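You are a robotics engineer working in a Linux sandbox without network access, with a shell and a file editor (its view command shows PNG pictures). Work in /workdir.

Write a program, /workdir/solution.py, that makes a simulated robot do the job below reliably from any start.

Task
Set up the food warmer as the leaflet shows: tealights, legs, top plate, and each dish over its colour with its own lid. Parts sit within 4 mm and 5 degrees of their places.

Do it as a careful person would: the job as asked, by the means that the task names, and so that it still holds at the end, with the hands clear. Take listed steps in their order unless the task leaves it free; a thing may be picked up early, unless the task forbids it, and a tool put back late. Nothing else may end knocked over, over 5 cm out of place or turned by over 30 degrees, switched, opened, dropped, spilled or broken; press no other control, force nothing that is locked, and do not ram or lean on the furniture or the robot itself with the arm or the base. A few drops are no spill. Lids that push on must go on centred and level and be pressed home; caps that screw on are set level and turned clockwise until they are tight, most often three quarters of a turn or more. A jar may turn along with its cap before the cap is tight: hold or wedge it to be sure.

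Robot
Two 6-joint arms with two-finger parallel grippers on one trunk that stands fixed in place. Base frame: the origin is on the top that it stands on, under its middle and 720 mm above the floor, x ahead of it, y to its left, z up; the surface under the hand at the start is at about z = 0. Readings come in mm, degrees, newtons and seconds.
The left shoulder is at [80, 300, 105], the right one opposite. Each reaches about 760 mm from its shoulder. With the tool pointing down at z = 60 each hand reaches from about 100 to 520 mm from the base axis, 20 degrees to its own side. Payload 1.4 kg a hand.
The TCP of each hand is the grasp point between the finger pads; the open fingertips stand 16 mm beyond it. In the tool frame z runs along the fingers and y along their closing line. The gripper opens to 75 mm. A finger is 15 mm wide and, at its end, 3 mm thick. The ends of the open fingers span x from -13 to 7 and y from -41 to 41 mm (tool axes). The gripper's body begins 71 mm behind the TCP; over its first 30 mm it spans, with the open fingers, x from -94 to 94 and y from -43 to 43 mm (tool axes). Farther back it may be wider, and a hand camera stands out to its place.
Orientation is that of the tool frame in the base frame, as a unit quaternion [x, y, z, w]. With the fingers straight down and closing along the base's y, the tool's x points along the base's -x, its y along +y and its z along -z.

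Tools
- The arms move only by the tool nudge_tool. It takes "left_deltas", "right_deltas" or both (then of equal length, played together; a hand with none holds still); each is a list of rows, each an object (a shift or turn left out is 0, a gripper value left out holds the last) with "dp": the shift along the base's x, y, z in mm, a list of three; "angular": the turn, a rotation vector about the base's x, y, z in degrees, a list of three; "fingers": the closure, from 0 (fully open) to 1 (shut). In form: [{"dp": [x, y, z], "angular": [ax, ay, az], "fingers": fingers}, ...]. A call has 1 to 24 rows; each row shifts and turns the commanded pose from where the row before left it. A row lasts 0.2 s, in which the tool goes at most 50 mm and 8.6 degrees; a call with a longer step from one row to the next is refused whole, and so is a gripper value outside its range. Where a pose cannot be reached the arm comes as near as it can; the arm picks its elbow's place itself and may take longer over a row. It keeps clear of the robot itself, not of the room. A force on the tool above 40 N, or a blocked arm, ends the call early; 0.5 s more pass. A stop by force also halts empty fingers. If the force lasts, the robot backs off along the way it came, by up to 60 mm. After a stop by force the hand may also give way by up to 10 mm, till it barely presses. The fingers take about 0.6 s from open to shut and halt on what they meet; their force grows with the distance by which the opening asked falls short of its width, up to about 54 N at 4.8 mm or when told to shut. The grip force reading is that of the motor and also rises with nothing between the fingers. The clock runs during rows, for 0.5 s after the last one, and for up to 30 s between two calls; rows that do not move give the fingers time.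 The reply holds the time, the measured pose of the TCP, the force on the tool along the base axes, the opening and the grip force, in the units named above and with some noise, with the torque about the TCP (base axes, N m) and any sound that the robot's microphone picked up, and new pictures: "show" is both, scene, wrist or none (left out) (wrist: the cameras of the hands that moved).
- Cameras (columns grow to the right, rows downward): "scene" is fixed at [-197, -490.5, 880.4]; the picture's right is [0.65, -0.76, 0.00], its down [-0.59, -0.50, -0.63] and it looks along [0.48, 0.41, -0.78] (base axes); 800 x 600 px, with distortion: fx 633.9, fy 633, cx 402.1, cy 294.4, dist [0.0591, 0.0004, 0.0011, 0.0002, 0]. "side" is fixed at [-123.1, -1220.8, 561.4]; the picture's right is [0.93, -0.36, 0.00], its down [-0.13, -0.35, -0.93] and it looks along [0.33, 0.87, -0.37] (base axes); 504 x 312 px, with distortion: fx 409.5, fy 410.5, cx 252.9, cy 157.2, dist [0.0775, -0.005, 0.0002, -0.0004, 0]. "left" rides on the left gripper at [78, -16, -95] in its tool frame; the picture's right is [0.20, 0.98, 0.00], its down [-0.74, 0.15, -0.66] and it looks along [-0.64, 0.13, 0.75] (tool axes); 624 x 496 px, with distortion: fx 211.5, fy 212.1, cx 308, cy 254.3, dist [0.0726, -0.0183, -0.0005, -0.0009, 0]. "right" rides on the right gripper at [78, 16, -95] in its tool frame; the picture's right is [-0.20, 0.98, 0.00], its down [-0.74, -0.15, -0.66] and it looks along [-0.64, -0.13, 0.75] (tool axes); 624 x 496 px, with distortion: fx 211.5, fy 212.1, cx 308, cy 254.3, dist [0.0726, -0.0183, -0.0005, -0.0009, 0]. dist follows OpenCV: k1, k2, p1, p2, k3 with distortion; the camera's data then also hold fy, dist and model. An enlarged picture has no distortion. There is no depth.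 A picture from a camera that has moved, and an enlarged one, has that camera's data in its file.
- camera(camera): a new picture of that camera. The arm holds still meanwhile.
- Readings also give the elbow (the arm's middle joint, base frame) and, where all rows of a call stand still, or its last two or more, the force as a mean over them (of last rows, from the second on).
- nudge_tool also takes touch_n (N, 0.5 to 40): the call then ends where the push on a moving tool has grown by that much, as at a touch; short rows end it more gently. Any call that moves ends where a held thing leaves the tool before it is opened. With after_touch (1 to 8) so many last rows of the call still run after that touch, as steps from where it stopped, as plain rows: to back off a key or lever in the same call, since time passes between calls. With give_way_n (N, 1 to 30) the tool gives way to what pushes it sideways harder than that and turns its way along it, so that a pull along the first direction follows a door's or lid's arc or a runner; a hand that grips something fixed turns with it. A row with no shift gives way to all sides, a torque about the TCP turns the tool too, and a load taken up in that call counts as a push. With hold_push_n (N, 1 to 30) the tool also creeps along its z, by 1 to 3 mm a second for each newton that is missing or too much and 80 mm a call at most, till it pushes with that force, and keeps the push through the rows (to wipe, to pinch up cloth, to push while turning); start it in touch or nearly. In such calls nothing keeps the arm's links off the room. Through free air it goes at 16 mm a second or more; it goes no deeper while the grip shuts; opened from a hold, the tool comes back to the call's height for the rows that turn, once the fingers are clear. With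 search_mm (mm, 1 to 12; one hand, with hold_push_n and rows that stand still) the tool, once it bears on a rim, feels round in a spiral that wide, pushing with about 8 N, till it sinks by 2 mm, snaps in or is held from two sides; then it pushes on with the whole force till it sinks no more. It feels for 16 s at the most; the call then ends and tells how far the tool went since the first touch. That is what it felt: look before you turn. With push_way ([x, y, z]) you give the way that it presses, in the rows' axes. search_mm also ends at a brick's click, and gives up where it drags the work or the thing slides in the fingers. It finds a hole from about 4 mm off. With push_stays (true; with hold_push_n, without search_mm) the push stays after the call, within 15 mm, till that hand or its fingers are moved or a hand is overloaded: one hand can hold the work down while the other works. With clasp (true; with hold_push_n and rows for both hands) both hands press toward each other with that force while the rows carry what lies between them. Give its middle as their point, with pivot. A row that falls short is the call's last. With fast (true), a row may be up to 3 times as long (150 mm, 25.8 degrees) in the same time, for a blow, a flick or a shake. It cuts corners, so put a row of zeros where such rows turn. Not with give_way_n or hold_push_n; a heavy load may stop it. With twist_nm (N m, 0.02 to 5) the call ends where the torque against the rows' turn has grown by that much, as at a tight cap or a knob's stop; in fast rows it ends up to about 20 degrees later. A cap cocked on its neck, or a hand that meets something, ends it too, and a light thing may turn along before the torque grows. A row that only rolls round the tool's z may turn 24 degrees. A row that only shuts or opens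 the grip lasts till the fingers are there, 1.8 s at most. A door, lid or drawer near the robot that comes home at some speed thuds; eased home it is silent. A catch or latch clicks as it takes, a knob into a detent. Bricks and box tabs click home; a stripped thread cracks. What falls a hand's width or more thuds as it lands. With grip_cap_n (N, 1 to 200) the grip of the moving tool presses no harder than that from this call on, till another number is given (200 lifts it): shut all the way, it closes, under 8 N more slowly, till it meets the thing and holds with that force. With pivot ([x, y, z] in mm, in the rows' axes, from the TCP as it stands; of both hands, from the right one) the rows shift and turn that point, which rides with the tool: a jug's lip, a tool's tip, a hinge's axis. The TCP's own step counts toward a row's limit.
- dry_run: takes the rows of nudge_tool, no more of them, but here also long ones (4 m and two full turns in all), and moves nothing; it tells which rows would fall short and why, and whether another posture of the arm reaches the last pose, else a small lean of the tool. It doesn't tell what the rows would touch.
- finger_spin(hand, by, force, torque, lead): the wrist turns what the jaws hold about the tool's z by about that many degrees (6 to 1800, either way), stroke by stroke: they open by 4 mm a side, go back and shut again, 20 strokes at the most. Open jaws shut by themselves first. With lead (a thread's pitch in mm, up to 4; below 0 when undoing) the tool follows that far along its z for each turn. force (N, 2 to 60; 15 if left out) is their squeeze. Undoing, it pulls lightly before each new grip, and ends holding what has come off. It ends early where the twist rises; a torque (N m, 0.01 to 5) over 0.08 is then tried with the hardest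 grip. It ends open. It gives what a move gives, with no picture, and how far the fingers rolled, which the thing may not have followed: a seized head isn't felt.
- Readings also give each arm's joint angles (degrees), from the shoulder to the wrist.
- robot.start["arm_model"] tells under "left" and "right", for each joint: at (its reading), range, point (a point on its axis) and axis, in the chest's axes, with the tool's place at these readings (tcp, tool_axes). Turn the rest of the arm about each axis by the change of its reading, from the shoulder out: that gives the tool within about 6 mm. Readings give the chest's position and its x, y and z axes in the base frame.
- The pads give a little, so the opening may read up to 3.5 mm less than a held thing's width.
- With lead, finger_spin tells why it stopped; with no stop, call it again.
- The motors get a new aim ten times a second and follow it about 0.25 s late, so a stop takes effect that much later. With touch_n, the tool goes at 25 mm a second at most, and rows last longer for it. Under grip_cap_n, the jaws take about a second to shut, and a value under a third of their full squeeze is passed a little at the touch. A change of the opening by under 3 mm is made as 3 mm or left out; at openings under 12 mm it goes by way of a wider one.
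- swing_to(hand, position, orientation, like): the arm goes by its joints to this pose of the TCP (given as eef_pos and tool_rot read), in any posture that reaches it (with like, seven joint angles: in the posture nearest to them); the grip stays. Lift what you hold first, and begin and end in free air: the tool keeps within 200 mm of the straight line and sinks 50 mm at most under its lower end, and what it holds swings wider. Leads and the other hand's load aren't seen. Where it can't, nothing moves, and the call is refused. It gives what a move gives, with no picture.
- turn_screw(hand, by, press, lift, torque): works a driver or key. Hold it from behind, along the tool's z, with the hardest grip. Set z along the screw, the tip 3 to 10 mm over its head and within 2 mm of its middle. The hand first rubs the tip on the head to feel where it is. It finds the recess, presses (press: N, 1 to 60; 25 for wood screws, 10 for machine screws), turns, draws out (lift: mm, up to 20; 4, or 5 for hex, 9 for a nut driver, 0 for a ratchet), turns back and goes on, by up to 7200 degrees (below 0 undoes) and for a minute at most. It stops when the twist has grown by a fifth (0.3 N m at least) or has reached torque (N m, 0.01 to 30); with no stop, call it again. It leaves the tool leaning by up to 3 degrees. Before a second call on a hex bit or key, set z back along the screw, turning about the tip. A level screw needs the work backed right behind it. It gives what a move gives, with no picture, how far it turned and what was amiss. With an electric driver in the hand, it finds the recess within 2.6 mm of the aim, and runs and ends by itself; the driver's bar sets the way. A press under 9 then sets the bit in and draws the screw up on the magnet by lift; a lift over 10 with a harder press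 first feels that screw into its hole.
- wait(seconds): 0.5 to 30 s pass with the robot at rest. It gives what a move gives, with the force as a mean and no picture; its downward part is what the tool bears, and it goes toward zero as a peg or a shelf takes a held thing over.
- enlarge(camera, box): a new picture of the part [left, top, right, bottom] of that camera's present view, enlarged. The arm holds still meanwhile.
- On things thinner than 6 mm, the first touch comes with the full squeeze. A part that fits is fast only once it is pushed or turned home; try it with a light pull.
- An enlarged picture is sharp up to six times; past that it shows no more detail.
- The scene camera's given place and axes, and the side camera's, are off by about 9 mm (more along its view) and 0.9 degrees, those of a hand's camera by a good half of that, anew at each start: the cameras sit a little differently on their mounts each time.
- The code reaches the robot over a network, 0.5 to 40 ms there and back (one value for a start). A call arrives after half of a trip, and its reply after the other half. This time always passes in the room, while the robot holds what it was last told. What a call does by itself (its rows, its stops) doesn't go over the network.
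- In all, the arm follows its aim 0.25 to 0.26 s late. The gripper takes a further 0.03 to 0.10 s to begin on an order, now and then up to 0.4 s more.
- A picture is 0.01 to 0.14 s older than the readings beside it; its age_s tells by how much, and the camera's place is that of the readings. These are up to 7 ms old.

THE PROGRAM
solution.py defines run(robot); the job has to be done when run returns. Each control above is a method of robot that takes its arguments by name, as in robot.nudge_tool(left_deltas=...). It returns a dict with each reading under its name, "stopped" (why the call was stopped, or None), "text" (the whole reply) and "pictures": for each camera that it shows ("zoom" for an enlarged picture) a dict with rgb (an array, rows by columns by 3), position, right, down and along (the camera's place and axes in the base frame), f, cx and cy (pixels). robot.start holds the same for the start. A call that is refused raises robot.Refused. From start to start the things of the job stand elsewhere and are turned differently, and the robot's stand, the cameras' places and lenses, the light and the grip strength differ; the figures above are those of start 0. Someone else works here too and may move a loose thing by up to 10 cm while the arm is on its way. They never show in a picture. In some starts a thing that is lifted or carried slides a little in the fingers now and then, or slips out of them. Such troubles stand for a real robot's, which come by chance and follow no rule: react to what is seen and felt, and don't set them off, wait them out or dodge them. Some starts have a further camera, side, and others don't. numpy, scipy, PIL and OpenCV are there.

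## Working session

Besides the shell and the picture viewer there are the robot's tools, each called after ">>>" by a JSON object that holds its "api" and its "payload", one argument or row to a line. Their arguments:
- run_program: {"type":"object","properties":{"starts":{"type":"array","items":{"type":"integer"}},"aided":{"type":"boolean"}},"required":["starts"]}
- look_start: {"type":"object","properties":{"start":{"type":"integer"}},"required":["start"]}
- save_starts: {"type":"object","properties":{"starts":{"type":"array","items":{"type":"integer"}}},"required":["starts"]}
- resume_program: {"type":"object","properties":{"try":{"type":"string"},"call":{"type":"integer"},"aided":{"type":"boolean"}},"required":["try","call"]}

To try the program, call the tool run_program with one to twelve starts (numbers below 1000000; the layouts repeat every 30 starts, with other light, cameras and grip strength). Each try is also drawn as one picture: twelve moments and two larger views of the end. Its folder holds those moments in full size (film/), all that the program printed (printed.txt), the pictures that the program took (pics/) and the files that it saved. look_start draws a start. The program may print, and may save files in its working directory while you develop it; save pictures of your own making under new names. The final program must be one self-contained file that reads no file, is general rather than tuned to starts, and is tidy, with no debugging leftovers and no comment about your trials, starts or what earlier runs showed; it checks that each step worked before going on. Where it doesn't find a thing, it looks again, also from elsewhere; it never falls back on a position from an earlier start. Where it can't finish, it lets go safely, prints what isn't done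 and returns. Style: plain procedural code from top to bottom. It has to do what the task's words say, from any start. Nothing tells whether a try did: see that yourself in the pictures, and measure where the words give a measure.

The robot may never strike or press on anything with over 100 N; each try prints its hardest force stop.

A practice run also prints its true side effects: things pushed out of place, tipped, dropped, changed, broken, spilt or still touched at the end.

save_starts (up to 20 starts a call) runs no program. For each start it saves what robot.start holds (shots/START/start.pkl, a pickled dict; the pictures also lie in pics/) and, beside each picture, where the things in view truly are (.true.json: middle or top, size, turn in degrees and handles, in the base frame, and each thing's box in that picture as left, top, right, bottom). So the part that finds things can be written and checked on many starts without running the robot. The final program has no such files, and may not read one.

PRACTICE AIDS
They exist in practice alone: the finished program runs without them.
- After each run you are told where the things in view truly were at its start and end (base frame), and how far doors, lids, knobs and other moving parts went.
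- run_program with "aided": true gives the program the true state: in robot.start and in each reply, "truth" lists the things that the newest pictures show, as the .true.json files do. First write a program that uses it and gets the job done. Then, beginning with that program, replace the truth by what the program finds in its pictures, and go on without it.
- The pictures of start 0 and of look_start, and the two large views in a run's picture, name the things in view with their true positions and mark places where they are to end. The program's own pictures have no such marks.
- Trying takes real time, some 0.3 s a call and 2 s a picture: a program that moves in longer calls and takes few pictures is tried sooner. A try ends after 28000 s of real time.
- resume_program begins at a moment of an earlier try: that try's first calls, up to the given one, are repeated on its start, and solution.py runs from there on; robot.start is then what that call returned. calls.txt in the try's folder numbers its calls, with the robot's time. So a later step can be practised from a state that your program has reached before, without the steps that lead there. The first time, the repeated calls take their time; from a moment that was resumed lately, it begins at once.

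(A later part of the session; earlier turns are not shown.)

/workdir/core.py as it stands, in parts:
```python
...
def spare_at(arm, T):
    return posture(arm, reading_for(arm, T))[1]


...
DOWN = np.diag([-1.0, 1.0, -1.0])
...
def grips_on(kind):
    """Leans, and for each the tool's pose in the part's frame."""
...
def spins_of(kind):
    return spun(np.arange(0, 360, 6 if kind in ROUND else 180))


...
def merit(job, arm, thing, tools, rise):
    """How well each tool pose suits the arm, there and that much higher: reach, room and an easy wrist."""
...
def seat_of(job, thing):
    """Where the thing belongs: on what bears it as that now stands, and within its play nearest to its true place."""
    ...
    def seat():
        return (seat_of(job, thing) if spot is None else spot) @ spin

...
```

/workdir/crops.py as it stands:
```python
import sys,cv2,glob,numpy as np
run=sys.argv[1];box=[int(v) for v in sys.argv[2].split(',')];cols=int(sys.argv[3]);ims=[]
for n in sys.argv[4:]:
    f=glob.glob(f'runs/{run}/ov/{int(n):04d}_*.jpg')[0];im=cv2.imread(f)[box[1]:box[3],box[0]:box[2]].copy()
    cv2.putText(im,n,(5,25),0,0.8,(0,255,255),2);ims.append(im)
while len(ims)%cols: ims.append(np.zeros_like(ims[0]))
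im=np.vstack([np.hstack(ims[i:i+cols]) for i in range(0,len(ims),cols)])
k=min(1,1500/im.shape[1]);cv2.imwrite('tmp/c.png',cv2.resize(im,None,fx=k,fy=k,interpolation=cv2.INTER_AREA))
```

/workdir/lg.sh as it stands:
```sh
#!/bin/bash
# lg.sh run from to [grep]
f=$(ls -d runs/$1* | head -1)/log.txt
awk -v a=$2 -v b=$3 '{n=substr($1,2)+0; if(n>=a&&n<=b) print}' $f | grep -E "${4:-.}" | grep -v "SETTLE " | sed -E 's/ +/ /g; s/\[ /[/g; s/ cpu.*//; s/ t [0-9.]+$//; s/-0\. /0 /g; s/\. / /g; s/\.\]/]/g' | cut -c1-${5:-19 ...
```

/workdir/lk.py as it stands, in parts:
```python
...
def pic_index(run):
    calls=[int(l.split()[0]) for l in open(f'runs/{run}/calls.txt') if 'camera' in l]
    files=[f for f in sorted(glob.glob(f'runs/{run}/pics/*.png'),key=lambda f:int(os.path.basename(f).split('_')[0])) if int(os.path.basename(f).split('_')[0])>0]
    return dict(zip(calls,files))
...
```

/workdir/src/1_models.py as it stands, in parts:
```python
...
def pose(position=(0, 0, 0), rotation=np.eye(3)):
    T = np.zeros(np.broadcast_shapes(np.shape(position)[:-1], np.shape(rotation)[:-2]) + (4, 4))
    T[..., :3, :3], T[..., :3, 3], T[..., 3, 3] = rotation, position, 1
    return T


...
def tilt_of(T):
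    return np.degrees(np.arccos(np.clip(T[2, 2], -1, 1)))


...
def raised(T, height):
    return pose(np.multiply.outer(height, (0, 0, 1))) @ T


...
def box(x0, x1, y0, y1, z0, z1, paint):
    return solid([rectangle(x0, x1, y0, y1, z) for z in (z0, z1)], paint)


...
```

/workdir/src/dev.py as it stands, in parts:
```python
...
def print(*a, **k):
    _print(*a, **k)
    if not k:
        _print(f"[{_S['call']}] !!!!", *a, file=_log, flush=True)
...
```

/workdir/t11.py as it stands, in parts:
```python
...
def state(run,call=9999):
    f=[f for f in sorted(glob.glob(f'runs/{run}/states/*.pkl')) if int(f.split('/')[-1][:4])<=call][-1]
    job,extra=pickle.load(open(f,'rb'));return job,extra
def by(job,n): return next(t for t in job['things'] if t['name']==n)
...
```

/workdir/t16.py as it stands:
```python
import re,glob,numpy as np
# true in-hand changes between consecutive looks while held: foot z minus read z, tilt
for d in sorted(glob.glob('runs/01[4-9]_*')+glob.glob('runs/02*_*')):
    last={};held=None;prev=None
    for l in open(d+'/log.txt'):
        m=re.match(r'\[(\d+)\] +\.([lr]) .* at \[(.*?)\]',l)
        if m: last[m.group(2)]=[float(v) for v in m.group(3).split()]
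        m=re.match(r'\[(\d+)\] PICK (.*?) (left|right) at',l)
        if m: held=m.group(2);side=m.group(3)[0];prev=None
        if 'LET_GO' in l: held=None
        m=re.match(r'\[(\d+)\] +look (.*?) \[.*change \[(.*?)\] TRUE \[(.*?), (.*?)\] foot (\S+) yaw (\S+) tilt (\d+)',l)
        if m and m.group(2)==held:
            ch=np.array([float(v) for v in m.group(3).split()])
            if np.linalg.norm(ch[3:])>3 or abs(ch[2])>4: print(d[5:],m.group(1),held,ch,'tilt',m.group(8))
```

View /workdir/tmp/c.png

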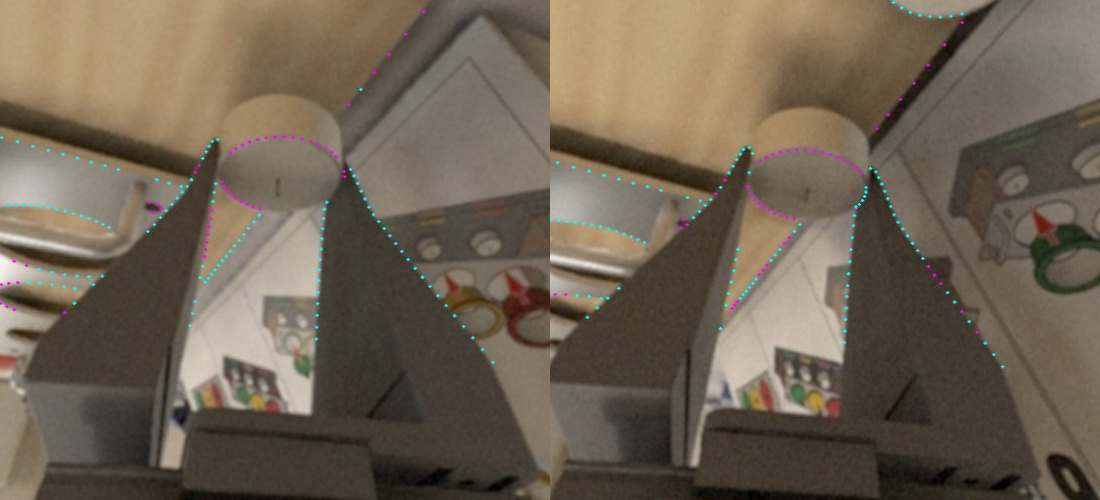

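```bash
cd /workdir; cat lk.py t11.py; ./lg.sh 018_start18 362 389 . 200 | grep -v locate | head -70
```

```text
"""Replays recorded looks with the present code."""
import sys,glob,json,pickle,time,os,re,cv2,numpy as np,core
from core import *
np.set_printoptions(precision=1,suppress=True,linewidth=220)
def pic_index(run):
    calls=[int(l.split()[0]) for l in open(f'runs/{run}/calls.txt') if 'camera' in l]
    files=[f for f in sorted(glob.glob(f'runs/{run}/pics/*.png'),key=lambda f:int(os.path.basename(f).split('_')[0])) if int(os.path.basename(f).split('_')[0])>0]
    return dict(zip(calls,files))
def load_pic(f):
    p={k:np.array(v) if isinstance(v,list) else v for k,v in json.load(open(f[:-3]+'json')).items()};p['rgb']=cv2.imread(f)[...,::-1].copy();return p
def truths(run):
    out={}
    for l in open(f'runs/{run}/log.txt'):
        m=re.match(r'\[(\d+)\] +look (.*?) \[.*TRUE \[(.*?), (.*?)\] foot (\S+) yaw (\S+) tilt (\d+)',l)
        if m: out[int(m.group(1)),m.group(2)]=[float(v) for v in m.groups()[2:]]
    return out
def upgrade(job):
    for t in job['things']:
        t['shape']=shape_of(t['kind'],t['colour']);t.setdefault('placed',False)
        if 'rests_on' in t and t['T'] is not None and not holders(job,t) and norm(gap(seat_of(job,t),t['T'])[:3])<10: t['placed']=True
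def looks(run):
    idx=pic_index(run);tr=truths(run)
    for f in sorted(glob.glob(f'runs/{run}/states/*_look.pkl')):
        call=int(os.path.basename(f)[:4]);job,(sides,wanted,loose)=pickle.load(open(f,'rb'))
        by={t['name']:t for t in job['things']}
        yield call,job,sides,[by[n] for n in wanted],loose and by[loose],{s:idx[call+1+i] for i,s in enumerate(sides)},{n:v for (c,n),v in tr.items() if c==call+len(sides)}
def do(job,sides,wanted,loose,files):
    upgrade(job);pics={s:load_pic(f) for s,f in files.items()}
    def photograph(job,side):
        forget_drift(job['arms'][side]);return pics[side]
    core.photograph=photograph
    try: core.look(job,sides,wanted,loose);return '',pics
    except RuntimeError as e: return str(e),pics
def error(job,t,true):
    B=levelled(job['base']['T']);B=B if B[0,0]>0 else B@spun(180)
    G=upright(241,-190,8)@inv(B) if t['T'][1,3]<0 and t['T'][0,3]<330 else upright(331,-60,8)@inv(job['board']['T'])
    T=G@t['T'];pts=apply(T,t['shape']['points']);mid=apply(T,t['shape']['middle'])
    return np.r_[mid[:2]-true[:2],pts[:,2].min()-true[2],tilt_of(T)-true[4]]
if __name__=='__main__':
    kind,mode=sys.argv[1:3];E=[];t0=time.time()
    for pat in sys.argv[3:]:
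      for d in sorted(glob.glob(f'runs/{pat}')):
        run=os.path.basename(d)
        for call,job,sides,wanted,loose,files,tr in looks(run):
            held=job['arms'][sides[0]]['held'];t={'held':held,'loose':loose,'pick':wanted[0] if wanted and not held and not loose else None}[mode]
            if not t or kind not in(t['kind'],'all') or t['name'] not in tr: continue
            before=dict(t);msg,_=do(job,sides,wanted,loose,files);e=error(job,t,np.array(tr[t['name']]));E.append(e)
            if norm(e[:3])>3.5 or abs(e[3])>3.5 or msg or not t['seen']: print(run,call+len(sides),t['name'],e,t['seen'],msg)
    E=np.array(E);print(len(E),'mean',E.mean(0),'sd',E.std(0).round(2).tolist(),f'{time.time()-t0:.0f}s')
import sys,glob,pickle;from fake import *
def state(run,call=9999):
    f=[f for f in sorted(glob.glob(f'runs/{run}/states/*.pkl')) if int(f.split('/')[-1][:4])<=call][-1]
    job,extra=pickle.load(open(f,'rb'));return job,extra
def by(job,n): return next(t for t in job['things'] if t['name']==n)
if __name__=='__main__':
  for run in ('016_start4','016_start8','016_start10','016_start5'):
    job,_=state(run,200 if run[-1]=='5' else 205);t=by(job,'leg 2');t['T']=t['home'];print(run,t['T'][:3,3],yaw_of(t['T']),job['board']['T'][:3,3],*[a['errors'][:9] for a in job['arms'].values()])
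    seat=seat_of(job,t)
    for side in SIDES:
        arm=job['arms'][side]
        for lean,grip in grips_on('leg'):
            o=levelled(t['T'])@spins_of('leg')@grip;s=seat@spins_of('leg')@grip;f,r=hand_points(arm,32)
            if lean<25 and side=='left': print('  ',side,lean,'take',merit(job,arm,t,o,54),'spare',spare_at(arm,o),spare_at(arm,raised(o,54)),'roomf',room_around(job,known(job,t),apply(o,f),False),'r',room_around(job,known(job,t),apply(o,r)),'leaf',gap_to_leaflet(job,apply(o,r)).min(-1))
    for spot in free_spots(job,t): print('   spot',spot[:2,3],[round(best_grip(job,s,t,t['T'],spot)[0],1) for s in SIDES],[round(best_grip(job,s,t,spot,seat)[0],1) for s in SIDES])
[362] .l n3 cmd [0 0 0 0 0 0] got [1.2 -0.7 -0.1 0.1 -0.2 0 ] at [441.1 212.5 54.5] F [1.8 -0.6 1.3] op 13.7 g 26.5
[363] .l n5 cmd [1.3 -0.7 19.9 0.1 -0.2 0 ] got [0.1 0.4 16 0.2 0.3 0.2] at [441.2 212.9 70.5] F [-4.5 0.3 -2.6] op 13.7 g 27.4
[364] refit leg 1 slack 0.7/1.6 support 0.54 change [0.7 0.2 0.2 0.2 -0.5 0.3]
[364] refit leg 1 slack 3.0/2.4 support 0.62 change [1.1 -2.6 0.7 -1.3 -0.9 -0.3]
[364] refit leg 1 slack 7.0/4.6 support 0.58 change [2.6 -5.5 0.1 -2.5 -2.1 -1.1]
[364] look leg 1 [435.1 217.5 24.1] yaw -89.7 tilt 0.2 change [0.8 0 0.1 0 -0.4 0.2] TRUE [441.0, 215.0] foot 24.0 yaw 0.0 tilt 0
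[364] PUT_DOWN leg 1 spot [220 60 8] yaw 90.0 tilt 0.0
[364] INJECT {'kind': 'leg', 'side': 'left', 'row': 0, 'open': 0.6266666666666667}
[365] .l n3 cmd [-13.1 -20.4 16.3 0.2 0.4 0.1] got [-12.3 -20.6 15.4 0.4 0.4 -0.2] at [428.9 192.3 85.9] F [0.9 0.6 -1.8] op 27.6 g 0.0
[366] .l n5 cmd [0 0 0 0 0 0] got [6 -1.6 1.9 -0.3 -1.7 -0.1] at [434.9 190.7 87.8] F [0.5 -0.1 0.2] op 13.5 g 28.5
[367] wait 13.5 51.9 []
[367] !!!! Setback: injected.
[367] PUT_DOWN leg 1 spot [220 60 8] yaw 90.0 tilt 0.0
[368] .l n24 cmd [-200.9 -134.4 -2.8 0.2 2.1 0 ] got [-201.6 -132.4 1.5 0 2.3 0.3] at [233.3 58.3 89.4] F [2.2 -0.7 2.1] op 13.5 g 27.1
[369] .l n2 cmd [-9.4 -1.6 0 0 0.1 0 ] got [-10.3 -2.2 0.2 0.1 0.1 0 ] at [223 56.1 89.6] F [0.7 0.4 0.8] op 13.5 g 27.7
[370] .l n4 cmd [1.6 -1.3 -21.4 0.1 -0.1 -0.3] got [1 -0.5 -1.5 -0.5 -1 -0.1] at [224 55.6 88.1] F [1.9 -2.2 15.1] op 13.5 g 27.9
[371] refit leg 1 slack 0.7/1.6 support 0.00 change [0 0 0 0 0 0]
[371] refit leg 1 slack 3.0/2.4 support 0.00 change [0 0 0 0 0 -0]
[371] refit leg 1 slack 7.0/4.6 support 0.19 change [5.7 -3.2 -9.9 -3.3 -8.3 0 ]
[371] look leg 1 [221.5 60.9 42 ] yaw -90.0 tilt 1.1 change [1.4 0.5 1.1 0.5 -0.2 -0.2] TRUE [227.0, 78.0] foot 8.0 yaw 0.0 tilt 1
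[371] !!!! Setback: the leg 1 has shifted in the fingers.
[371] LAY_DOWN leg 1
[372] .l n7 cmd [29.3 9.6 56.8 -0.6 0.2 0.2] got [24.7 7.2 33.6 -0.1 1.7 0.1] at [248.7 62.8 121.7] F [-1.2 -0.1 -1.5] op 13.5 g 28.1
[373] .l n2 cmd [0 0 -3 0 0 0] got [0.6 -0.1 -2.5 0 -0.2 0 ] at [249.3 62.7 119.2] F [-1 -0.8 1.3] op 13.5 g 27.2
[374] .l n2 cmd [-0.4 0.1 -3 0 0 0 ] got [-1.1 0.4 -3.8 0.2 0.2 -0.2] at [248.2 63.1 115.4] F [-3.1 4 -2 ] op 13.5 g 28.2
[375] .l n2 cmd [0.3 -0.2 -3 0 0 0 ] got [1.5 -0.7 -1 -0.2 -0.1 0 ] at [249.7 62.4 114.4] F [0.1 -0.1 -0.7] op 13.5 g 27.7
[376] .l n2 cmd [-0.7 0.3 -3 0 0 0 ] got [-1.3 1.5 -5.4 0.4 0.2 0 ] at [248.4 63.9 109 ] F [0.2 -0.1 -0.9] op 13.5 g 27.8
[377] .l n2 cmd [0.2 -0.7 -3 0 0 0 ] got [0.8 -0.6 -2.2 -0.2 -0.1 0.1] at [249.2 63.3 106.8] F [-0.2 0.3 0.3] op 13.5 g 27.8
[378] .l n2 cmd [-0.4 -0.3 -3 0 0 0 ] got [-0.5 -0.1 -2.4 0.1 -0.1 -0.1] at [248.7 63.2 104.4] F [0.7 -0.6 -0.1] op 13.5 g 27.4
[379] .l n2 cmd [-0.1 -0.2 -3 0 0 0 ] got [0 -0.1 -3 -0.1 0.1 0 ] at [248.7 63.1 101.4] F [0.9 -1.3 -0.5] op 13.5 g 27.9
[380] .l n2 cmd [-0.1 -0.1 -3 0 0 0 ] got [-0.5 0.4 -3.1 0.1 -0.1 0 ] at [248.2 63.5 98.3] F [-0.2 -0.2 0 ] op 13.5 g 27.5
[381] .l n2 cmd [0.3 -0.4 -3 0 0 0 ] got [0.9 -0.8 -1.8 -0.3 0 0.2] at [249.1 62.7 96.5] F [-3.2 3.1 -1.8] op 13.5 g 27.8
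[382] .l n2 cmd [-0.4 0.2 -3 0 0 0 ] got [-0.7 -0.4 -3.6 0.2 0 -0.2] at [248.4 62.3 92.9] F [-0.5 0.5 0.2] op 13.5 g 27.9
[383] .l n2 cmd [0.1 0.5 -3 0 0 0 ] got [-0.2 0.4 -2 0 0.2 0 ] at [248.2 62.7 90.9] F [-0.7 -0.4 0.2] op 13.5 g 27.5
[384] .l n2 cmd [0.2 0.2 -3 0 0 0 ] got [0.5 -0.6 -1.9 0 -0.2 0 ] at [248.7 62.1 89 ] F [-0.4 -0.1 1.5] op 13.5 g 27.8
[385] .l n2 cmd [-0.1 0.6 -3 0 0 0 ] got [-0.1 0.3 -0.1 -0.3 -0.2 0 ] at [248.6 62.4 88.9] F [0.9 -1.5 3.8] op 13.5 g 28.2
[386] .l n2 cmd [0 0.4 -3 0 0 0 ] got [0.2 0 -0.3 0 0 0.1] at [248.8 62.4 88.6] F [2.1 -3.1 5.8] op 13.5 g 28.0
[387] .l n4 cmd [0 0 6.9 0 0 0 ] got [0.1 0.4 0.4 0 0 0 ] at [248.9 62.8 89 ] F [-0.9 -0.6 1.7] op 13.5 g 28.4
[387] LET_GO leg 1 [244.7 67.9 42.9] yaw -89.9 tilt 0.7 left at [245.4 67.9 92.5] lean 1 roll -39
[388] .l n3 cmd [0 0 0 0 0 0] got [-0.6 0.8 -1.2 0.2 0.2 0.1] at [248.3 63.6 87.8] F [0 -0.6 0.7] op 32.5 g 0.0
[389] .l n9 cmd [0.9 0.1 46.2 -0.1 0.1 0 ] got [1.1 0.4 44.9 0.2 0 -0.2] at [249.4 64 132.7] F [0.3 0.9 -0.6] op 32.5 g 0.0
[389] MOVE_ON leg 1
[389] SEARCH ['leg 1']
```

```bash
cd /workdir; cat > t22.py <<'E'
from t11 import *
for call in (421,448,631):
    job,_=state('018_start18',call);t=by(job,'leg 1');arm=job['arms']['right'];seat=seat_of(job,t)
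    tools=seat@spins_of('leg')@inv(arm['in_hand'])
    print(call,'in_hand',arm['in_hand'][:3,3],'merit',merit(job,arm,t,tools,18),'spare',spare_at(arm,tools),spare_at(arm,raised(tools,18)),'tilt',[tilt_of(T@pose(rotation=DOWN)) for T in tools], tools[:,:3,3])
    for lean,grip in grips_on('leg'):
        s=seat@spins_of('leg')@grip
        print('  lean',lean,merit(job,arm,t,s,26),spare_at(arm,s),spare_at(arm,raised(s,26)))
        if lean>8: break
    print(arm['errors'])
E
python3 t22.py
```

```text
421 in_hand [ 0.8 -0.7 46.6] merit [-inf 11.7] spare [-39.3  15.8] [-39.3  17.6] tilt [np.float64(0.36277206019212055), np.float64(0.36277206019212055)] [[ 232.3 -347.1   68.5]
 [ 233.3 -346.1   68.5]]
  lean 0.0 [11.9 -inf] [ 16.2 -39.5] [ 18.8 -39.5]
  lean 4.0 [-inf -inf] [ 15.  -41.2] [ 17.8 -41.2]
  lean 8.0 [-inf -inf] [ 13.8 -42.7] [ 16.6 -42.7]
  lean 12.0 [-inf -inf] [ 12.6 -44. ] [ 15.5 -44. ]
[-0.6  0.6 -0.5  4.2  1.7  2.3  6.7 -2.4 -1.6  1.2 -0.2 -2.  -0.6 -0.4  0. ]
448 in_hand [ 0.5 -0.5 51.1] merit [-inf 12.2] spare [-40.   16.4] [-40.   18.3] tilt [np.float64(0.22415921953665519), np.float64(0.22415921953665519)] [[ 232.3 -346.9   73.1]
 [ 233.3 -346.3   73.1]]
  lean 0.0 [11.9 -inf] [ 16.3 -39.9] [ 18.9 -39.9]
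  lean 4.0 [-inf -inf] [ 15.1 -41.5] [ 17.9 -41.5]
  lean 8.0 [-inf -inf] [ 14. -43.] [ 16.8 -43. ]
  lean 12.0 [-inf -inf] [ 12.8 -44.4] [ 15.6 -44.4]
[-0.6  0.6 -0.3  4.1  1.7  2.3  6.7 -2.4 -1.   0.5 -0.1 -2.  -0.5 -0.5  0.1]
631 in_hand [ 0.2 -0.6 49.7] merit [-inf 13.2] spare [-39.7  16.5] [-39.7  18.3] tilt [np.float64(0.4026119533263053), np.float64(0.4026119533263053)] [[ 232.7 -346.9   71.8]
 [ 233.6 -346.1   71.8]]
  lean 0.0 [12.3 -inf] [ 16.4 -40. ] [ 19. -40.]
  lean 4.0 [-inf -inf] [ 15.2 -41.6] [ 17.9 -41.6]
  lean 8.0 [-inf -inf] [ 14.  -43.1] [ 16.8 -43.1]
  lean 12.0 [-inf -inf] [ 12.8 -44.4] [ 15.7 -44.4]
[-0.5  0.6  0.2  3.7  1.6  2.3  6.9 -2.4  0.5 -0.1  0.2 -1.4 -0.4 -0.5  0.1]
```

```bash
cd /workdir; ./lg.sh 018_start18 222 351 'look|refit|seated' 200 | head -60; python3 crops.py 018_start18 400,250,850,700 3 228 234 292 298 316 351 2>&1 | tail -1; ls runs/018_start18/ov | awk -F_ '$1>220 && $1<352' | tr '\n' ' '
```

```text
[228] refit tealight 1 slack 0.7/1.0 support 0.36 change [-0.2 0.5 0 -0.6 -0.2 0 ]
[228] refit tealight 1 slack 2.5/3.0 support 0.42 change [0 1 1.4 -1.1 -1.2 0 ]
[228] refit tealight 1 slack 8.0/8.0 support 0.51 change [-1 3.1 4.7 -2.2 2.1 0 ]
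[228] look tealight 1 [407.9 162.5 8 ] yaw 21.0 tilt 4.1 change [-0.2 0.5 0 -0.6 -0.2 0 ] TRUE [415.0, 160.0] foot 8.0 yaw -35.0 tilt 180
[234] refit tealight 1 slack 0.7/1.1 support 0.30 change [0.2 1.6 -0.4 -0.4 -0.2 0 ]
[234] refit tealight 1 slack 3.0/1.3 support 0.29 change [0.2 1.9 -0.4 -0.2 0.1 0 ]
[234] refit tealight 1 slack 7.0/2.4 support 0.28 change [0 2.4 -0.1 0.4 0.6 0 ]
[234] look tealight 1 [406.6 162.9 22.8] yaw -93.2 tilt 3.9 change [-0.2 -0.6 -0.2 0.1 0.1 -0.1] TRUE [412.0, 161.0] foot 22.0 yaw -36.0 tilt 180
[293] refit tealight 1 slack 0.7/1.0 support 0.69 change [0 0.3 0.3 -0.6 -0.6 0 ]
[293] refit tealight 1 slack 2.5/3.0 support 0.75 change [-0.6 1.4 2.2 -0.3 -0.1 0 ]
[293] refit tealight 1 slack 8.0/8.0 support 0.82 change [-2.6 3.1 5.2 1.8 2 0 ]
[293] look tealight 1 [211.4 60.6 6.4] yaw -60.4 tilt 2.7 change [0 0.3 0.3 -0.6 -0.6 0 ] TRUE [218.0, 59.0] foot 8.0 yaw -2.0 tilt 180
[298] refit tealight 1 slack 0.7/1.1 support 0.50 change [0.1 -0.1 0.2 0.3 -0.2 0 ]
[298] refit tealight 1 slack 3.0/2.1 support 0.50 change [-0.3 0.7 0.9 1.4 -0.1 0.1]
[298] refit tealight 1 slack 7.0/4.7 support 0.47 change [-2 2.3 2.1 4.2 2.1 0.3]
[298] look tealight 1 [210.7 61.3 21.3] yaw -60.7 tilt 2.4 change [0 -0.3 -0.1 0.4 -0.2 0 ] TRUE [216.0, 59.0] foot 23.0 yaw -3.0 tilt 180
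[301] refit tealight 1 slack 0.7/1.1 support 0.65 change [0.2 0 0.3 -0.3 -0.4 0.1]
[301] refit tealight 1 slack 3.0/1.8 support 0.65 change [-0.8 1.1 1.9 0 0.1 0 ]
[301] refit tealight 1 slack 7.1/4.1 support 0.74 change [-2.4 2.6 3.5 1 1.7 0 ]
[301] look base [232.7 -188.8 8 ] yaw -0.2 tilt 0.0 change [-0.2 0.1 0 0 0 0 ] TRUE [241.0, -190.0] foot 8.0 yaw -90.0 tilt 0
[301] look tealight 1 [234.7 -94.5 38 ] yaw -66.2 tilt 11.0 change [0.4 -0.2 -1.7 -0.1 -0.4 0.1] TRUE [241.0, -94.0] foot 35.0 yaw -8.0 tilt 172
[316] refit tealight 1 slack 0.7/1.0 support 0.70 change [0.5 -0.1 0.2 -0.6 1.1 0 ]
[316] refit tealight 1 slack 2.5/3.0 support 1.00 change [-1.3 0 2.6 -2.6 3.1 0 ]
[316] look base [232.7 -188.6 8 ] yaw -0.2 tilt 0.0 change [0 0.1 0 0 0 0 ] TRUE [241.0, -190.0] foot 8.0 yaw -90.0 tilt 0
[316] look tealight 1 [231.7 -90.8 24.6] yaw -66.2 tilt 4.1 change [-1.3 0 2.6 -2.6 3.1 0 ] TRUE [240.0, -92.0] foot 21.0 yaw -8.0 tilt 173
[316] seated? tealight 1 False [1.4 2.6 4.1]
[316] seated? tealight 1 False [1.4 2.6 4.1]
[323] refit tealight 1 slack 0.7/1.0 support 1.00 change [0.1 -0.8 0 0.7 0.8 0 ]
[323] look tealight 1 [231.7 -91.6 24.6] yaw -66.1 tilt 4.3 change [0.1 -0.8 0 0.7 0.8 0 ] TRUE [240.0, -92.0] foot 21.0 yaw -8.0 tilt 173
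[323] seated? tealight 1 False [1.8 2.6 4.3]
[329] refit tealight 1 slack 0.7/1.1 support 0.79 change [0.3 -0.3 0.1 0.4 0.9 -0.1]
[329] refit tealight 1 slack 3.0/2.6 support 0.78 change [-0.3 -0.7 0.9 0.2 1.6 -0.3]
[329] refit tealight 1 slack 7.0/6.2 support 0.78 change [-0.7 -1 1.4 0.1 2.1 -0.7]
[329] look tealight 1 [231.1 -92.7 42.1] yaw 48.3 tilt 5.4 change [0 0.4 -0.2 0.4 0.9 0.1] TRUE [240.0, -93.0] foot 38.0 yaw -8.0 tilt 173
[332] refit tealight 1 slack 0.7/1.1 support 0.74 change [-0.2 0 0.1 0.5 0.4 0.1]
[332] refit tealight 1 slack 3.0/2.6 support 0.70 change [-1 -0.5 0.7 0.3 1 0.2]
[332] refit tealight 1 slack 7.1/6.2 support 0.70 change [-1.8 -1.1 1.3 0 1.6 0.3]
[332] look base [233.2 -188.3 8 ] yaw -0.2 tilt 0.1 change [0.1 0.3 0 0 0 0 ] TRUE [241.0, -190.0] foot 8.0 yaw -90.0 tilt 0
[332] look tealight 1 [234.1 -89.4 40.6] yaw 47.3 tilt 10.8 change [-1.2 -1.7 0.6 0.3 0.7 0 ] TRUE [241.0, -92.0] foot 36.0 yaw -9.0 tilt 171
[334] refit tealight 1 slack 0.7/1.1 support 0.75 change [-0.1 0.5 0.3 0.4 0.3 0.1]
[334] refit tealight 1 slack 3.0/2.6 support 0.73 change [-0.9 -0.2 1 0.1 0.8 0.2]
[334] refit tealight 1 slack 7.1/6.2 support 0.73 change [-1.7 -0.7 1.6 -0.3 1.4 0.3]
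[334] look base [233.2 -188.3 8 ] yaw -0.2 tilt 0.1 change [0 0 0 0 0 0] TRUE [241.0, -190.0] foot 8.0 yaw -90.0 tilt 0
[334] look tealight 1 [236.5 -86.7 38.7] yaw 47.5 tilt 11.6 change [-0.1 0.2 0.2 0.4 0.2 0.1] TRUE [244.0, -89.0] foot 34.0 yaw -9.0 tilt 170
[351] refit tealight 1 slack 0.7/1.0 support 1.00 change [-0.3 -0.9 0 1.1 -1.3 0 ]
[351] look base [233.2 -188.3 7.9] yaw -0.2 tilt 0.1 change [0 0 0 0 0 0] TRUE [241.0, -190.0] foot 8.0 yaw -90.0 tilt 0
[351] look tealight 1 [233.2 -91.2 22 ] yaw 47.8 tilt 1.7 change [-0.3 -0.9 0 1.1 -1.3 0 ] TRUE [241.0, -92.0] foot 22.0 yaw -9.0 tilt 180
[351] seated? tealight 1 True [0.9 0 0 ]
IndexError: list index out of range
0228_left.jpg 0234_left.jpg 0293_left.jpg 0298_left.jpg 0301_left.jpg 0316_left.jpg 0323_right.jpg 0329_right.jpg 0332_right.jpg 0334_right.jpg 0351_right.jpg 
```

```bash
cd /workdir; cat > rawcrops.py <<'E'
import sys,cv2,numpy as np
from lk import pic_index
run=sys.argv[1];box=[int(v) for v in sys.argv[2].split(',')];cols=int(sys.argv[3]);k=float(sys.argv[4]);ims=[];idx=pic_index(run)
for n in sys.argv[5:]:
    im=cv2.imread(idx[int(n)])[box[1]:box[3],box[0]:box[2]];im=cv2.resize((255*(im/255.)**0.75).astype(np.uint8),None,fx=k,fy=k,interpolation=cv2.INTER_CUBIC)
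    cv2.putText(im,n,(5,25),0,0.8,(0,255,255),2);ims.append(im)
while len(ims)%cols: ims.append(np.zeros_like(ims[0]))
cv2.imwrite('tmp/c.png',np.vstack([np.hstack(ims[i:i+cols]) for i in range(0,len(ims),cols)]))
E
python3 rawcrops.py 018_start18 230,150,390,300 4 2.3 228 293 298 351 62 70 74 93
```

```text
(no output)
```

View /workdir/tmp/c.png

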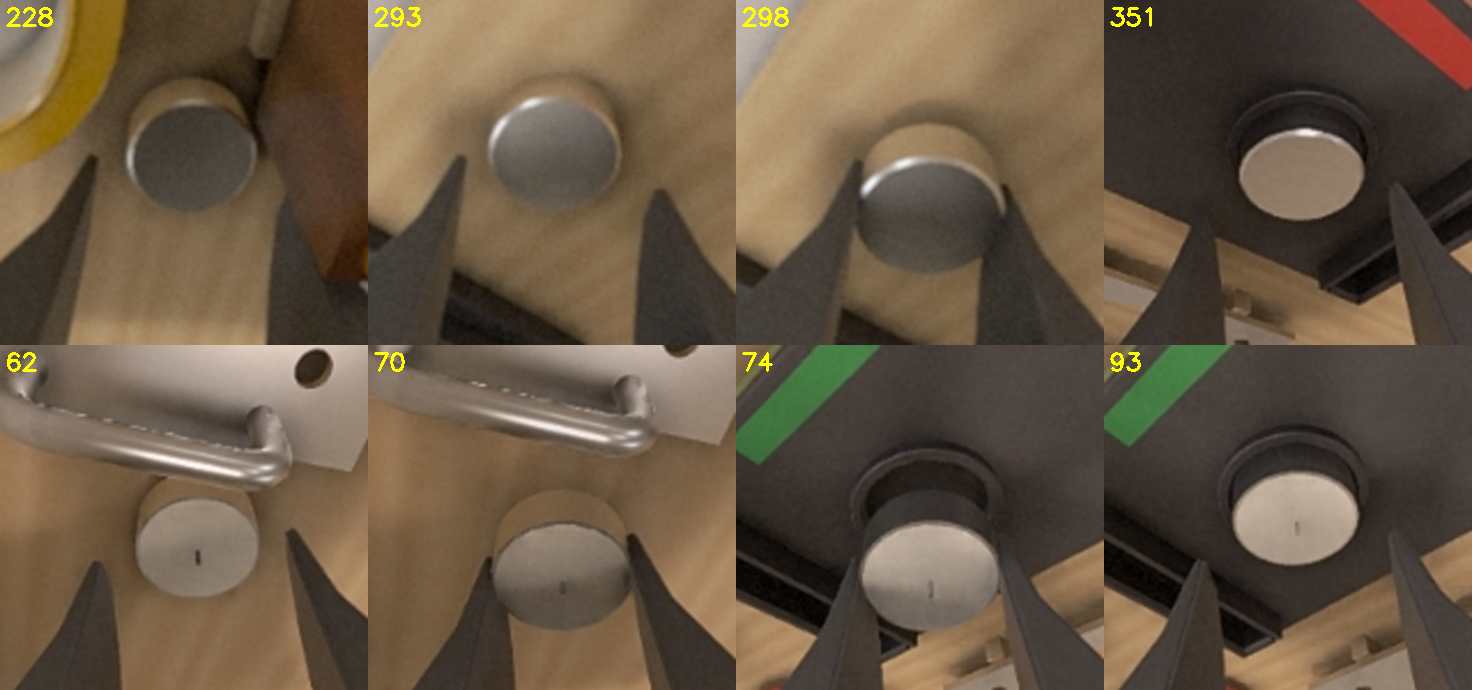

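```bash
cd /workdir; grep -l -E "slipped|left the|leaves" runs/0{0,1}*/log.txt 2>/dev/null | grep -v 018_; for f in runs/016_start*/log.txt runs/017_start*/log.txt runs/01[0-5]*/log.txt; do grep -n -E "slipped" $f | head -3 | sed "s|^|$f |" | cut -c1-220; done
```

```text
runs/014_start0/log.txt
runs/016_start1/log.txt
runs/017_start14/log.txt
runs/017_start17/log.txt
runs/016_start1/log.txt 1071:[569] !!!! green dish: the green dish slipped out
runs/017_start14/log.txt 999:[547] !!!! Setback: the green dish slipped out of the right hand.
runs/017_start17/log.txt 1373:[716] !!!! Setback: the plate slipped out of the left hand.
runs/014_start0/log.txt 667:[341] !!!! plate: the plate slipped out
```

```bash
cd /workdir; ./lg.sh '016_start1/' 560 569 'PUT|\.r|\.l|look g|!!|STOP' 220; echo; ./lg.sh 017_start14 540 572 'PUT|\.r|\.l|look g|!!|STOP|FOUND' 220 | head -14;  echo; ./lg.sh 017_start17 710 716 'PUT|\.r|\.l|look p|!!|STOP' 220; grep -h -o -E "^start.*|^.*slip.*" runs/017_start14/printed.txt | head; ls runs/017_start14
```

```text
[540] .r n2 cmd [-2.6 1.9 -4.3 0.2 -0.8 -0.1] got [-2.6 1.6 -6.9 0.1 -0.8 0.1] at [173.9 87.7 66.1] F [-0.3 2 0.2] op 27.5 g 0.2
[541] .r n2 cmd [0.1 -0.5 2.8 0 0 0 ] got [-0.1 -1.1 0.8 -0.2 0 0.1] at [173.8 86.6 66.9] F [0.1 0.3 0.1] op 27.5 g 0.0
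[542] .r n3 cmd [0.2 0.7 -9.9 0.4 -0.1 -0.2] got [-0.1 0.8 -9.5 0.5 -0.4 -0.5] at [173.7 87.4 57.4] F [0.8 1.8 -0.3] op 27.5 g 0.1
[543] .r n3 cmd [0 0 0 0 0 0] got [-0.1 0.4 1.9 -0.2 0 -0.2] at [173.6 87.8 59.3] F [0.5 -0.8 0.1] op 12.8 g 29.4
[544] .r n5 cmd [-0.1 0.3 21.9 -0.2 0 -0.2] got [0 1 20.1 0 0 -0.1] at [173.6 88.8 79.4] F [0.6 -1.9 -1.7] op 12.8 g 29.4
[545] look green dish [209.8 66.1 28.5] yaw 74.6 tilt 0.3 change [0.8 4.2 0.4 -0.3 0 2.9] TRUE [219.0, 67.0] foot 27.0 yaw -132.0 tilt 1
[545] PUT_DOWN green dish seat [229.9 -290 67 ] yaw -0.1 tilt 0.0
[546] .r n24 cmd [111.4 -190.6 105.8 12 6.2 -59 ] got [0.3 0.6 101.1 11.6 -3.3 -0.1] at [173.9 89.4 180.5] F [-0.2 -0.1 0.2] op 0.0 g 0.1
[546] STOP/TEXT stopped in row 4 (right hand): the held thing left the tool; the commanded pose is now the measured one ['stopped in row 4 (right hand): the held thing left the tool; the commanded pose is now the measure
[547] !!!! Setback: the green dish slipped out of the right hand.
[548] .r n24 cmd [180.2 -283.6 -8.5 -1.1 7.6 -52.7] got [179.9 -283.5 -9.9 -2.2 6.8 -52.7] at [353.8 -194.1 170.6] F [4.4 1.8 2.5] op 0.0 g 0.2
[549] .r n24 cmd [-132.7 -237.8 -9.4 4.5 5.6 -57.6] got [-131.4 -238.5 -9.1 4.8 5.9 -57.4] at [222.4 -432.6 161.5] F [1.9 -0.4 0.9] op 0.0 g 0.1
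[550] .r n1 cmd [0 0 0 0 0 0] got [-0.2 -0.5 0 0 0 -0.1] at [222.2 -433.1 161.5] F [1.1 -0.4 1.4] op 0.0 g 0.1
[551] .l n6 cmd [5.8 -34.8 -1 0.3 -0.3 -9.6] got [5.7 -34.1 -1 0.2 -0.3 -9.3] at [271.4 299.1 161.1] F [-0.9 -0.3 0.3] op 26.9 g 0.1

[710] .l n2 cmd [0.7 0.4 -1.5 0 0 0 ] got [1.3 -0.1 -0.3 -0.1 -0.2 0 ] at [409.2 -16.3 57.1] F [-0.4 0 0.6] op 35.5 g 0.2
[710] .r n2 cmd [-0.2 -0.4 -3 0 0 0 ] got [0.3 0 -3.3 0 0 0 ] at [407.2 -359.3 53.1] F [1.1 0.4 0.9] op 36.3 g 0.1
[711] .l n3 cmd [0 0 0 0 0 0] got [-0.5 1.5 -1 0.2 0.3 0.2] at [408.7 -14.8 56.1] F [0.3 0.1 0.3] op 7.6 g 51.1
[711] .r n3 cmd [0 0 0 0 0 0] got [0.5 -0.9 -0.8 -0.2 -0.1 -0.2] at [407.7 -360.2 52.3] F [-0.4 -0.6 0.2] op 7.6 g 50.6
[712] .l n5 cmd [-0.5 1.5 19 0.2 0.3 0.2] got [-1.4 1.1 11.6 0.2 0.9 0 ] at [407.3 -13.7 67.7] F [-1.4 0.3 -0.9] op 7.6 g 51.0
[712] .r n5 cmd [0.4 -0.9 19.2 -0.2 -0.1 -0.2] got [-2.1 0.6 12.1 0.1 0.9 -0.1] at [405.6 -359.6 64.4] F [-0.3 1 -2.7] op 7.6 g 51.6
[714] look plate [418.3 -185.2 31 ] yaw 0.2 tilt 0.5 change [0.8 -0.3 -0.6 0.1 -0.5 -0.1] TRUE [404.0, -190.0] foot 30.0 yaw -90.0 tilt 1
[714] PUT_DOWN plate seat [254.9 -187.3 96.9] yaw 0.4 tilt 0.0
[715] .l n13 cmd [-165.4 1.4 85.7 0.8 0.5 0.1] got [-24.1 1.3 58.9 0 0.4 -0.2] at [383.2 -12.4 126.6] F [0.3 0.1 0.5] op 0.0 g 39.3
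[715] .r n13 cmd [-165.4 0.7 87.2 0.6 0.5 0.1] got [-21.3 0.6 57.6 -0.8 0 -0.5] at [384.3 -359 122 ] F [-0.4 0.1 -1.9] op 7.6 g 51.3
[715] STOP/TEXT stopped in row 4 (left hand): the held thing left the tool; the commanded pose is now the measured one ['stopped in row 4 (left hand): the held thing left the tool; the commanded pose is now the measured 
[716] !!!! Setback: the plate slipped out of the left hand.
Setback: the green dish slipped out of the right hand.
calls.txt
film
film.png
log.txt
ov
pics
printed.txt
raw.pkl
solution.py
statesawk: fatal: cannot open file `runs/016_start1/calls.txt/log.txt' for reading: Not a directory
```

```bash
cd /workdir; sed -i 's|f=$(ls -d runs/$1\* . head -1)/log.txt|f=$( [ -d runs/$1 ] \&\& echo runs/$1 \|\| ls -d runs/$1* \| head -1)/log.txt|' lg.sh; cat lg.sh | sed -n 3p; ./lg.sh 016_start1 562 569 'PUT|\.r|\.l|look g|!!|STOP' 200; echo; ./lg.sh 014_start0 336 341 'PUT|\.r|\.l|look p|!!|STOP' 200; python3 t16.py 2>&1 | tail -12
```

```text
f=$( [ -d runs/$1 ] && echo runs/$1 || ls -d runs/$1* | head -1)/log.txt
[562] .r n2 cmd [-0.2 -0.7 -5.4 0 0 0 ] got [-0.5 -0.1 -1.1 0.1 0.1 0 ] at [266.6 -253.2 116.3] F [0.2 -2.2 24.5] op 26.4 g 0.0
[563] .r n2 cmd [0.3 -0.6 -4.3 0 0 0 ] got [-1.1 -0.2 -2.3 0.3 0.1 0.1] at [265.5 -253.4 114 ] F [0.1 -2.3 26.7] op 26.4 g 0.1
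[564] .r n3 cmd [0 0 0 0 0 0] got [2.1 1 -0.9 0.4 -0.3 -0.2] at [267.6 -252.4 113.1] F [-0.2 -1.9 26.3] op 10.8 g 26.6
[565] .r n5 cmd [2.1 1 19.1 0.4 -0.3 -0.2] got [1.7 0.4 4.1 -0.2 1 -0.4] at [269.3 -252 117.2] F [0.4 -1.5 13.5] op 10.6 g 26.7
[566] look green dish [239.2 -284.2 69.4] yaw -41.8 tilt 2.0 change [2.5 2.2 -2.1 1.1 0.4 -0.2] TRUE [243.0, -285.0] foot 67.0 yaw -119.0 tilt 1
[566] PUT_DOWN green dish spot [220 70 8] yaw 90.0 tilt 0.0
[567] .r n24 cmd [8.7 201.6 55.8 -1.8 -9.7 68.8] got [9.1 196.6 40.1 -1.2 -7.5 69 ] at [278.4 -55.4 157.3] F [0.2 0 -0.1] op 10.4 g 26.7
[568] .r n15 cmd [-92.1 134.1 -1.5 0.9 -5.6 43.9] got [-68.5 109.1 19.4 3.2 -5.8 35.1] at [209.9 53.7 176.7] F [-0.5 -0.1 -1.4] op 5.2 g 0.0
[568] STOP/TEXT stopped in row 12 (right hand): the held thing left the tool; the commanded pose is now the measured one ['stopped in row 12 (right hand): the held thing left the tool; the commanded p
[568] !!!! green dish: the arm stopped: stopped in row 12 (right hand): the held thing left the tool; the commanded pose is now the measured one
[568] PUT_DOWN green dish spot [220 70 8] yaw 90.0 tilt 0.0
[569] .r n11 cmd [-25.7 29.7 5.9 -2.5 3.5 9.8] got [-25 29.3 6.1 -2.3 3.7 9.2] at [184.9 83 182.8] F [0.4 0.6 1.4] op 0.0 g 18.4
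[569] !!!! green dish: the green dish slipped out

[336] .l n2 cmd [-1.1 0.6 0 0 0 0 ] got [-1.3 0.7 -1.3 0.2 0.2 0 ] at [407.8 -16.8 57 ] F [1 -1.3 0.1] op 35.4 g 0.0
[336] .r n2 cmd [0.2 0 1.1 0 0 0 ] got [-0.1 0.2 0.2 0.1 0 0 ] at [406.5 -360.3 53.7] F [-1.5 0.1 -0.6] op 35.4 g 0.0
[337] .l n3 cmd [0 0 0 0 0 0] got [-0.1 -0.4 -0.5 -0.3 0.2 0.3] at [407.7 -17.2 56.5] F [0.7 -1.6 0 ] op 7.5 g 54.2
[337] .r n3 cmd [0 0 0 0 0 0] got [1.1 0.2 -0.2 0 -0.3 0.1] at [407.6 -360.1 53.5] F [0.7 -0.1 0.3] op 7.5 g 54.1
[338] .l n5 cmd [-0.2 -0.4 19.5 -0.3 0.2 0.3] got [-1.8 0.5 14.7 0.4 0.8 0.1] at [405.9 -16.7 71.2] F [-0.5 0.5 -2 ] op 7.5 g 54.0
[338] .r n5 cmd [1.4 0.2 19.8 0 -0.3 0.1] got [-1.5 0.7 14.5 0.2 0.9 0 ] at [406.1 -359.4 68 ] F [0.2 0 -1.4] op 7.5 g 53.7
[340] look plate [406.2 -188.4 35.1] yaw 0.4 tilt 1.2 change [-0.9 0.1 0.4 0 0.4 0.3] TRUE [404.0, -188.0] foot 33.0 yaw -90.0 tilt 1
[340] PUT_DOWN plate seat [244.2 -189.1 96.9] yaw -0.1 tilt 0.0
[341] .l n13 cmd [-164 0 84.5 0.6 -0.1 -0.3] got [-86.7 -0.4 89.5 0 -0.2 -0.4] at [319.2 -17.1 160.7] F [0.7 0.2 -0.5] op 0.0 g 41.5
[341] .r n13 cmd [-164.6 0.7 85.2 0.3 -0.4 -0.4] got [-72.6 -2.5 88 -0.4 -3 -2.2] at [333.5 -361.9 156 ] F [0.3 -0.2 -0.6] op 7.5 g 54.4
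[341] STOP/TEXT stopped in row 8 (left hand): the held thing left the tool; the commanded pose is now the measured one ['stopped in row 8 (left hand): the held thing left the tool; the commanded pose 
[341] !!!! plate: the plate slipped out
[341] PUT_DOWN plate seat [244.2 -189.1 96.9] yaw -0.1 tilt 0.0
017_start14 475 yellow dish [ 0.7  4.3  1.  -1.1 -0.4  3.5] tilt 2
017_start14 518 green dish [ 0.8  1.9 -0.9 -0.7  3.3  2.9] tilt 4
017_start14 579 green dish [ 3.1  3.1  0.4 -0.7  0.5 -3.6] tilt 1
017_start15 419 yellow dish [ 1.6  4.6  0.9  0.  -1.   3.2] tilt 1
017_start16 182 tealight 1 [ 0.6  1.6 -4.7 -0.4 -0.1  0. ] tilt 11
017_start17 193 tealight 1 [-1.3  1.6 -4.9 -0.4 -0.2 -0.3] tilt 10
018_start19 133 tealight 3 [-2.1 -2.9 -7.9 -2.7  4.3 -1.2] tilt 1
018_start20 255 leg 1 [ -1.3   5.8 -26.2   2.1   0.8   0.3] tilt 0
018_start20 370 plate [  1.1  15.1 -41.7  14.4   0.9   0.8] tilt 16
018_start20 380 plate [ 2.9  0.9 -0.2  0.4 -4.7  0.1] tilt 5
018_start20 425 red dish [-3.7  2.8  1.5  0.7 -1.9  3.5] tilt 3
018_start20 604 green dish [ 3.1  0.1  0.5 -1.8  0.8  2.9] tilt 2
```

```bash
cd /workdir; cat > solution.py <<'E'
import numpy as np
def run(robot):
    p=np.array(robot.start["right_eef_pos"])
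    for y,z,yaw in ((-348,70,0),(-300,70,0),(-300,30,0),(-300,120,0)):
        rows=[{"dp":(np.array([260,y,z])-p).tolist(),"angular":[0,0,yaw]}]+[{"dp":[-10,0,0]} for _ in range(12)]
        r=robot.dry_run(right_deltas=rows)
        print(y,z,yaw,[l for l in r["text"].split("\n") if not l.startswith(("t:","left","right_","chest"))])
E
```

```text
(no output)
```

>>> {"api": "run_program", "payload": {
  "starts": [18],
  "aided": true
}}

```text
start 18: the program ran to its end; ended at 0 s after 4 calls; force stops 0; side effects: none; picture: runs/019_start18/film.png
truly, at the start (base frame, mm): warmer leg middle [441.0, 215.0, 53.0], turned 0.0 degrees; warmer leg middle [441.0, 338.0, 53.0], turned 0.0 degrees; top plate middle [406.0, -190.0, 40.0], turned -90.0 degrees; tealight middle [473.0, 40.0, 16.0], turned -90.0 degrees; red dish middle [221.0, 185.0, 27.0], turned -90.0 degrees; red dish lid middle [331.0, -450.0, 29.0], turned -90.0 degrees; tealight middle [473.0, 112.0, 16.0], turned -90.0 degrees; yellow dish middle [346.0, 205.0, 27.0], turned -90.0 degrees; yellow dish lid middle [445.0, -450.0, 29.0], turned -90.0 degrees; tealight middle [371.0, 325.0, 16.0], turned -90.0 degrees; green dish middle [271.0, 315.0, 27.0], turned -90.0 degrees; green dish lid middle [217.0, -450.0, 29.0], turned -90.0 degrees; warmer base middle [241.0, -190.0, 21.0], turned -90.0 degrees; food warmer leaflet middle [609.0, -124.0, 133.0], turned -90.0 degrees; warmer parts board middle [331.0, -60.0, 10.0], turned -90.0 degrees; blue drying cloth middle [602.0, -497.0, 22.0], its own corners [[544.0, -388.0, 1.0], [603.0, -503.0, 1.0], [513.0, -625.0, 13.0], [666.0, -511.0, 1.0]], 18% lying open
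truly, at the end (base frame, mm): warmer leg middle [441.0, 215.0, 53.0], turned 0.0 degrees; warmer leg middle [441.0, 338.0, 53.0], turned 0.0 degrees; top plate middle [406.0, -190.0, 40.0], turned -90.0 degrees; tealight middle [473.0, 40.0, 16.0], turned -90.0 degrees; red dish middle [221.0, 185.0, 27.0], turned -90.0 degrees; red dish lid middle [331.0, -450.0, 29.0], turned -90.0 degrees; tealight middle [473.0, 112.0, 16.0], turned -90.0 degrees; yellow dish middle [346.0, 205.0, 27.0], turned -90.0 degrees; yellow dish lid middle [445.0, -450.0, 29.0], turned -90.0 degrees; tealight middle [371.0, 325.0, 16.0], turned -90.0 degrees; green dish middle [271.0, 315.0, 27.0], turned -90.0 degrees; green dish lid middle [217.0, -450.0, 29.0], turned -90.0 degrees; warmer base middle [241.0, -190.0, 21.0], turned -90.0 degrees; food warmer leaflet middle [609.0, -124.0, 133.0], turned -90.0 degrees; warmer parts board middle [331.0, -60.0, 10.0], turned -90.0 degrees; blue drying cloth middle [602.0, -497.0, 22.0], its own corners [[544.0, -388.0, 1.0], [603.0, -503.0, 1.0], [513.0, -625.0, 13.0], [666.0, -511.0, 1.0]], 18% lying open
-348 70 0 ["right hand would fall short: row 9, 10, 11, 12, 13 (row 9: the arm would meet the robot's body; short by 4.0 mm and 0.0 degrees; no clear posture reaches the last pose from here; it does with the tool turned by [11.0, 11.0, 0.0] degrees about the base axes)"]
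-300 70 0 ["right hand would fall short: row 8, 9, 10, 11, 12, 13 (row 8: the arm would meet the robot's body; short by 4.0 mm and 0.0 degrees; no clear posture reaches the last pose from here; it does with the tool turned by [-30.0, 0.0, 1.0] degrees about the base axes)"]
-300 30 0 ["right hand would fall short: row 6, 7, 8, 9, 10, 11, 12, 13 (row 6: the arm would meet the robot's body; short by 9.0 mm and 0.0 degrees; no clear posture reaches the last pose from here; it does with the tool turned by [-21.0, 21.0, 1.0] degrees about the base axes)"]
-300 120 0 ['every row is in reach']
```

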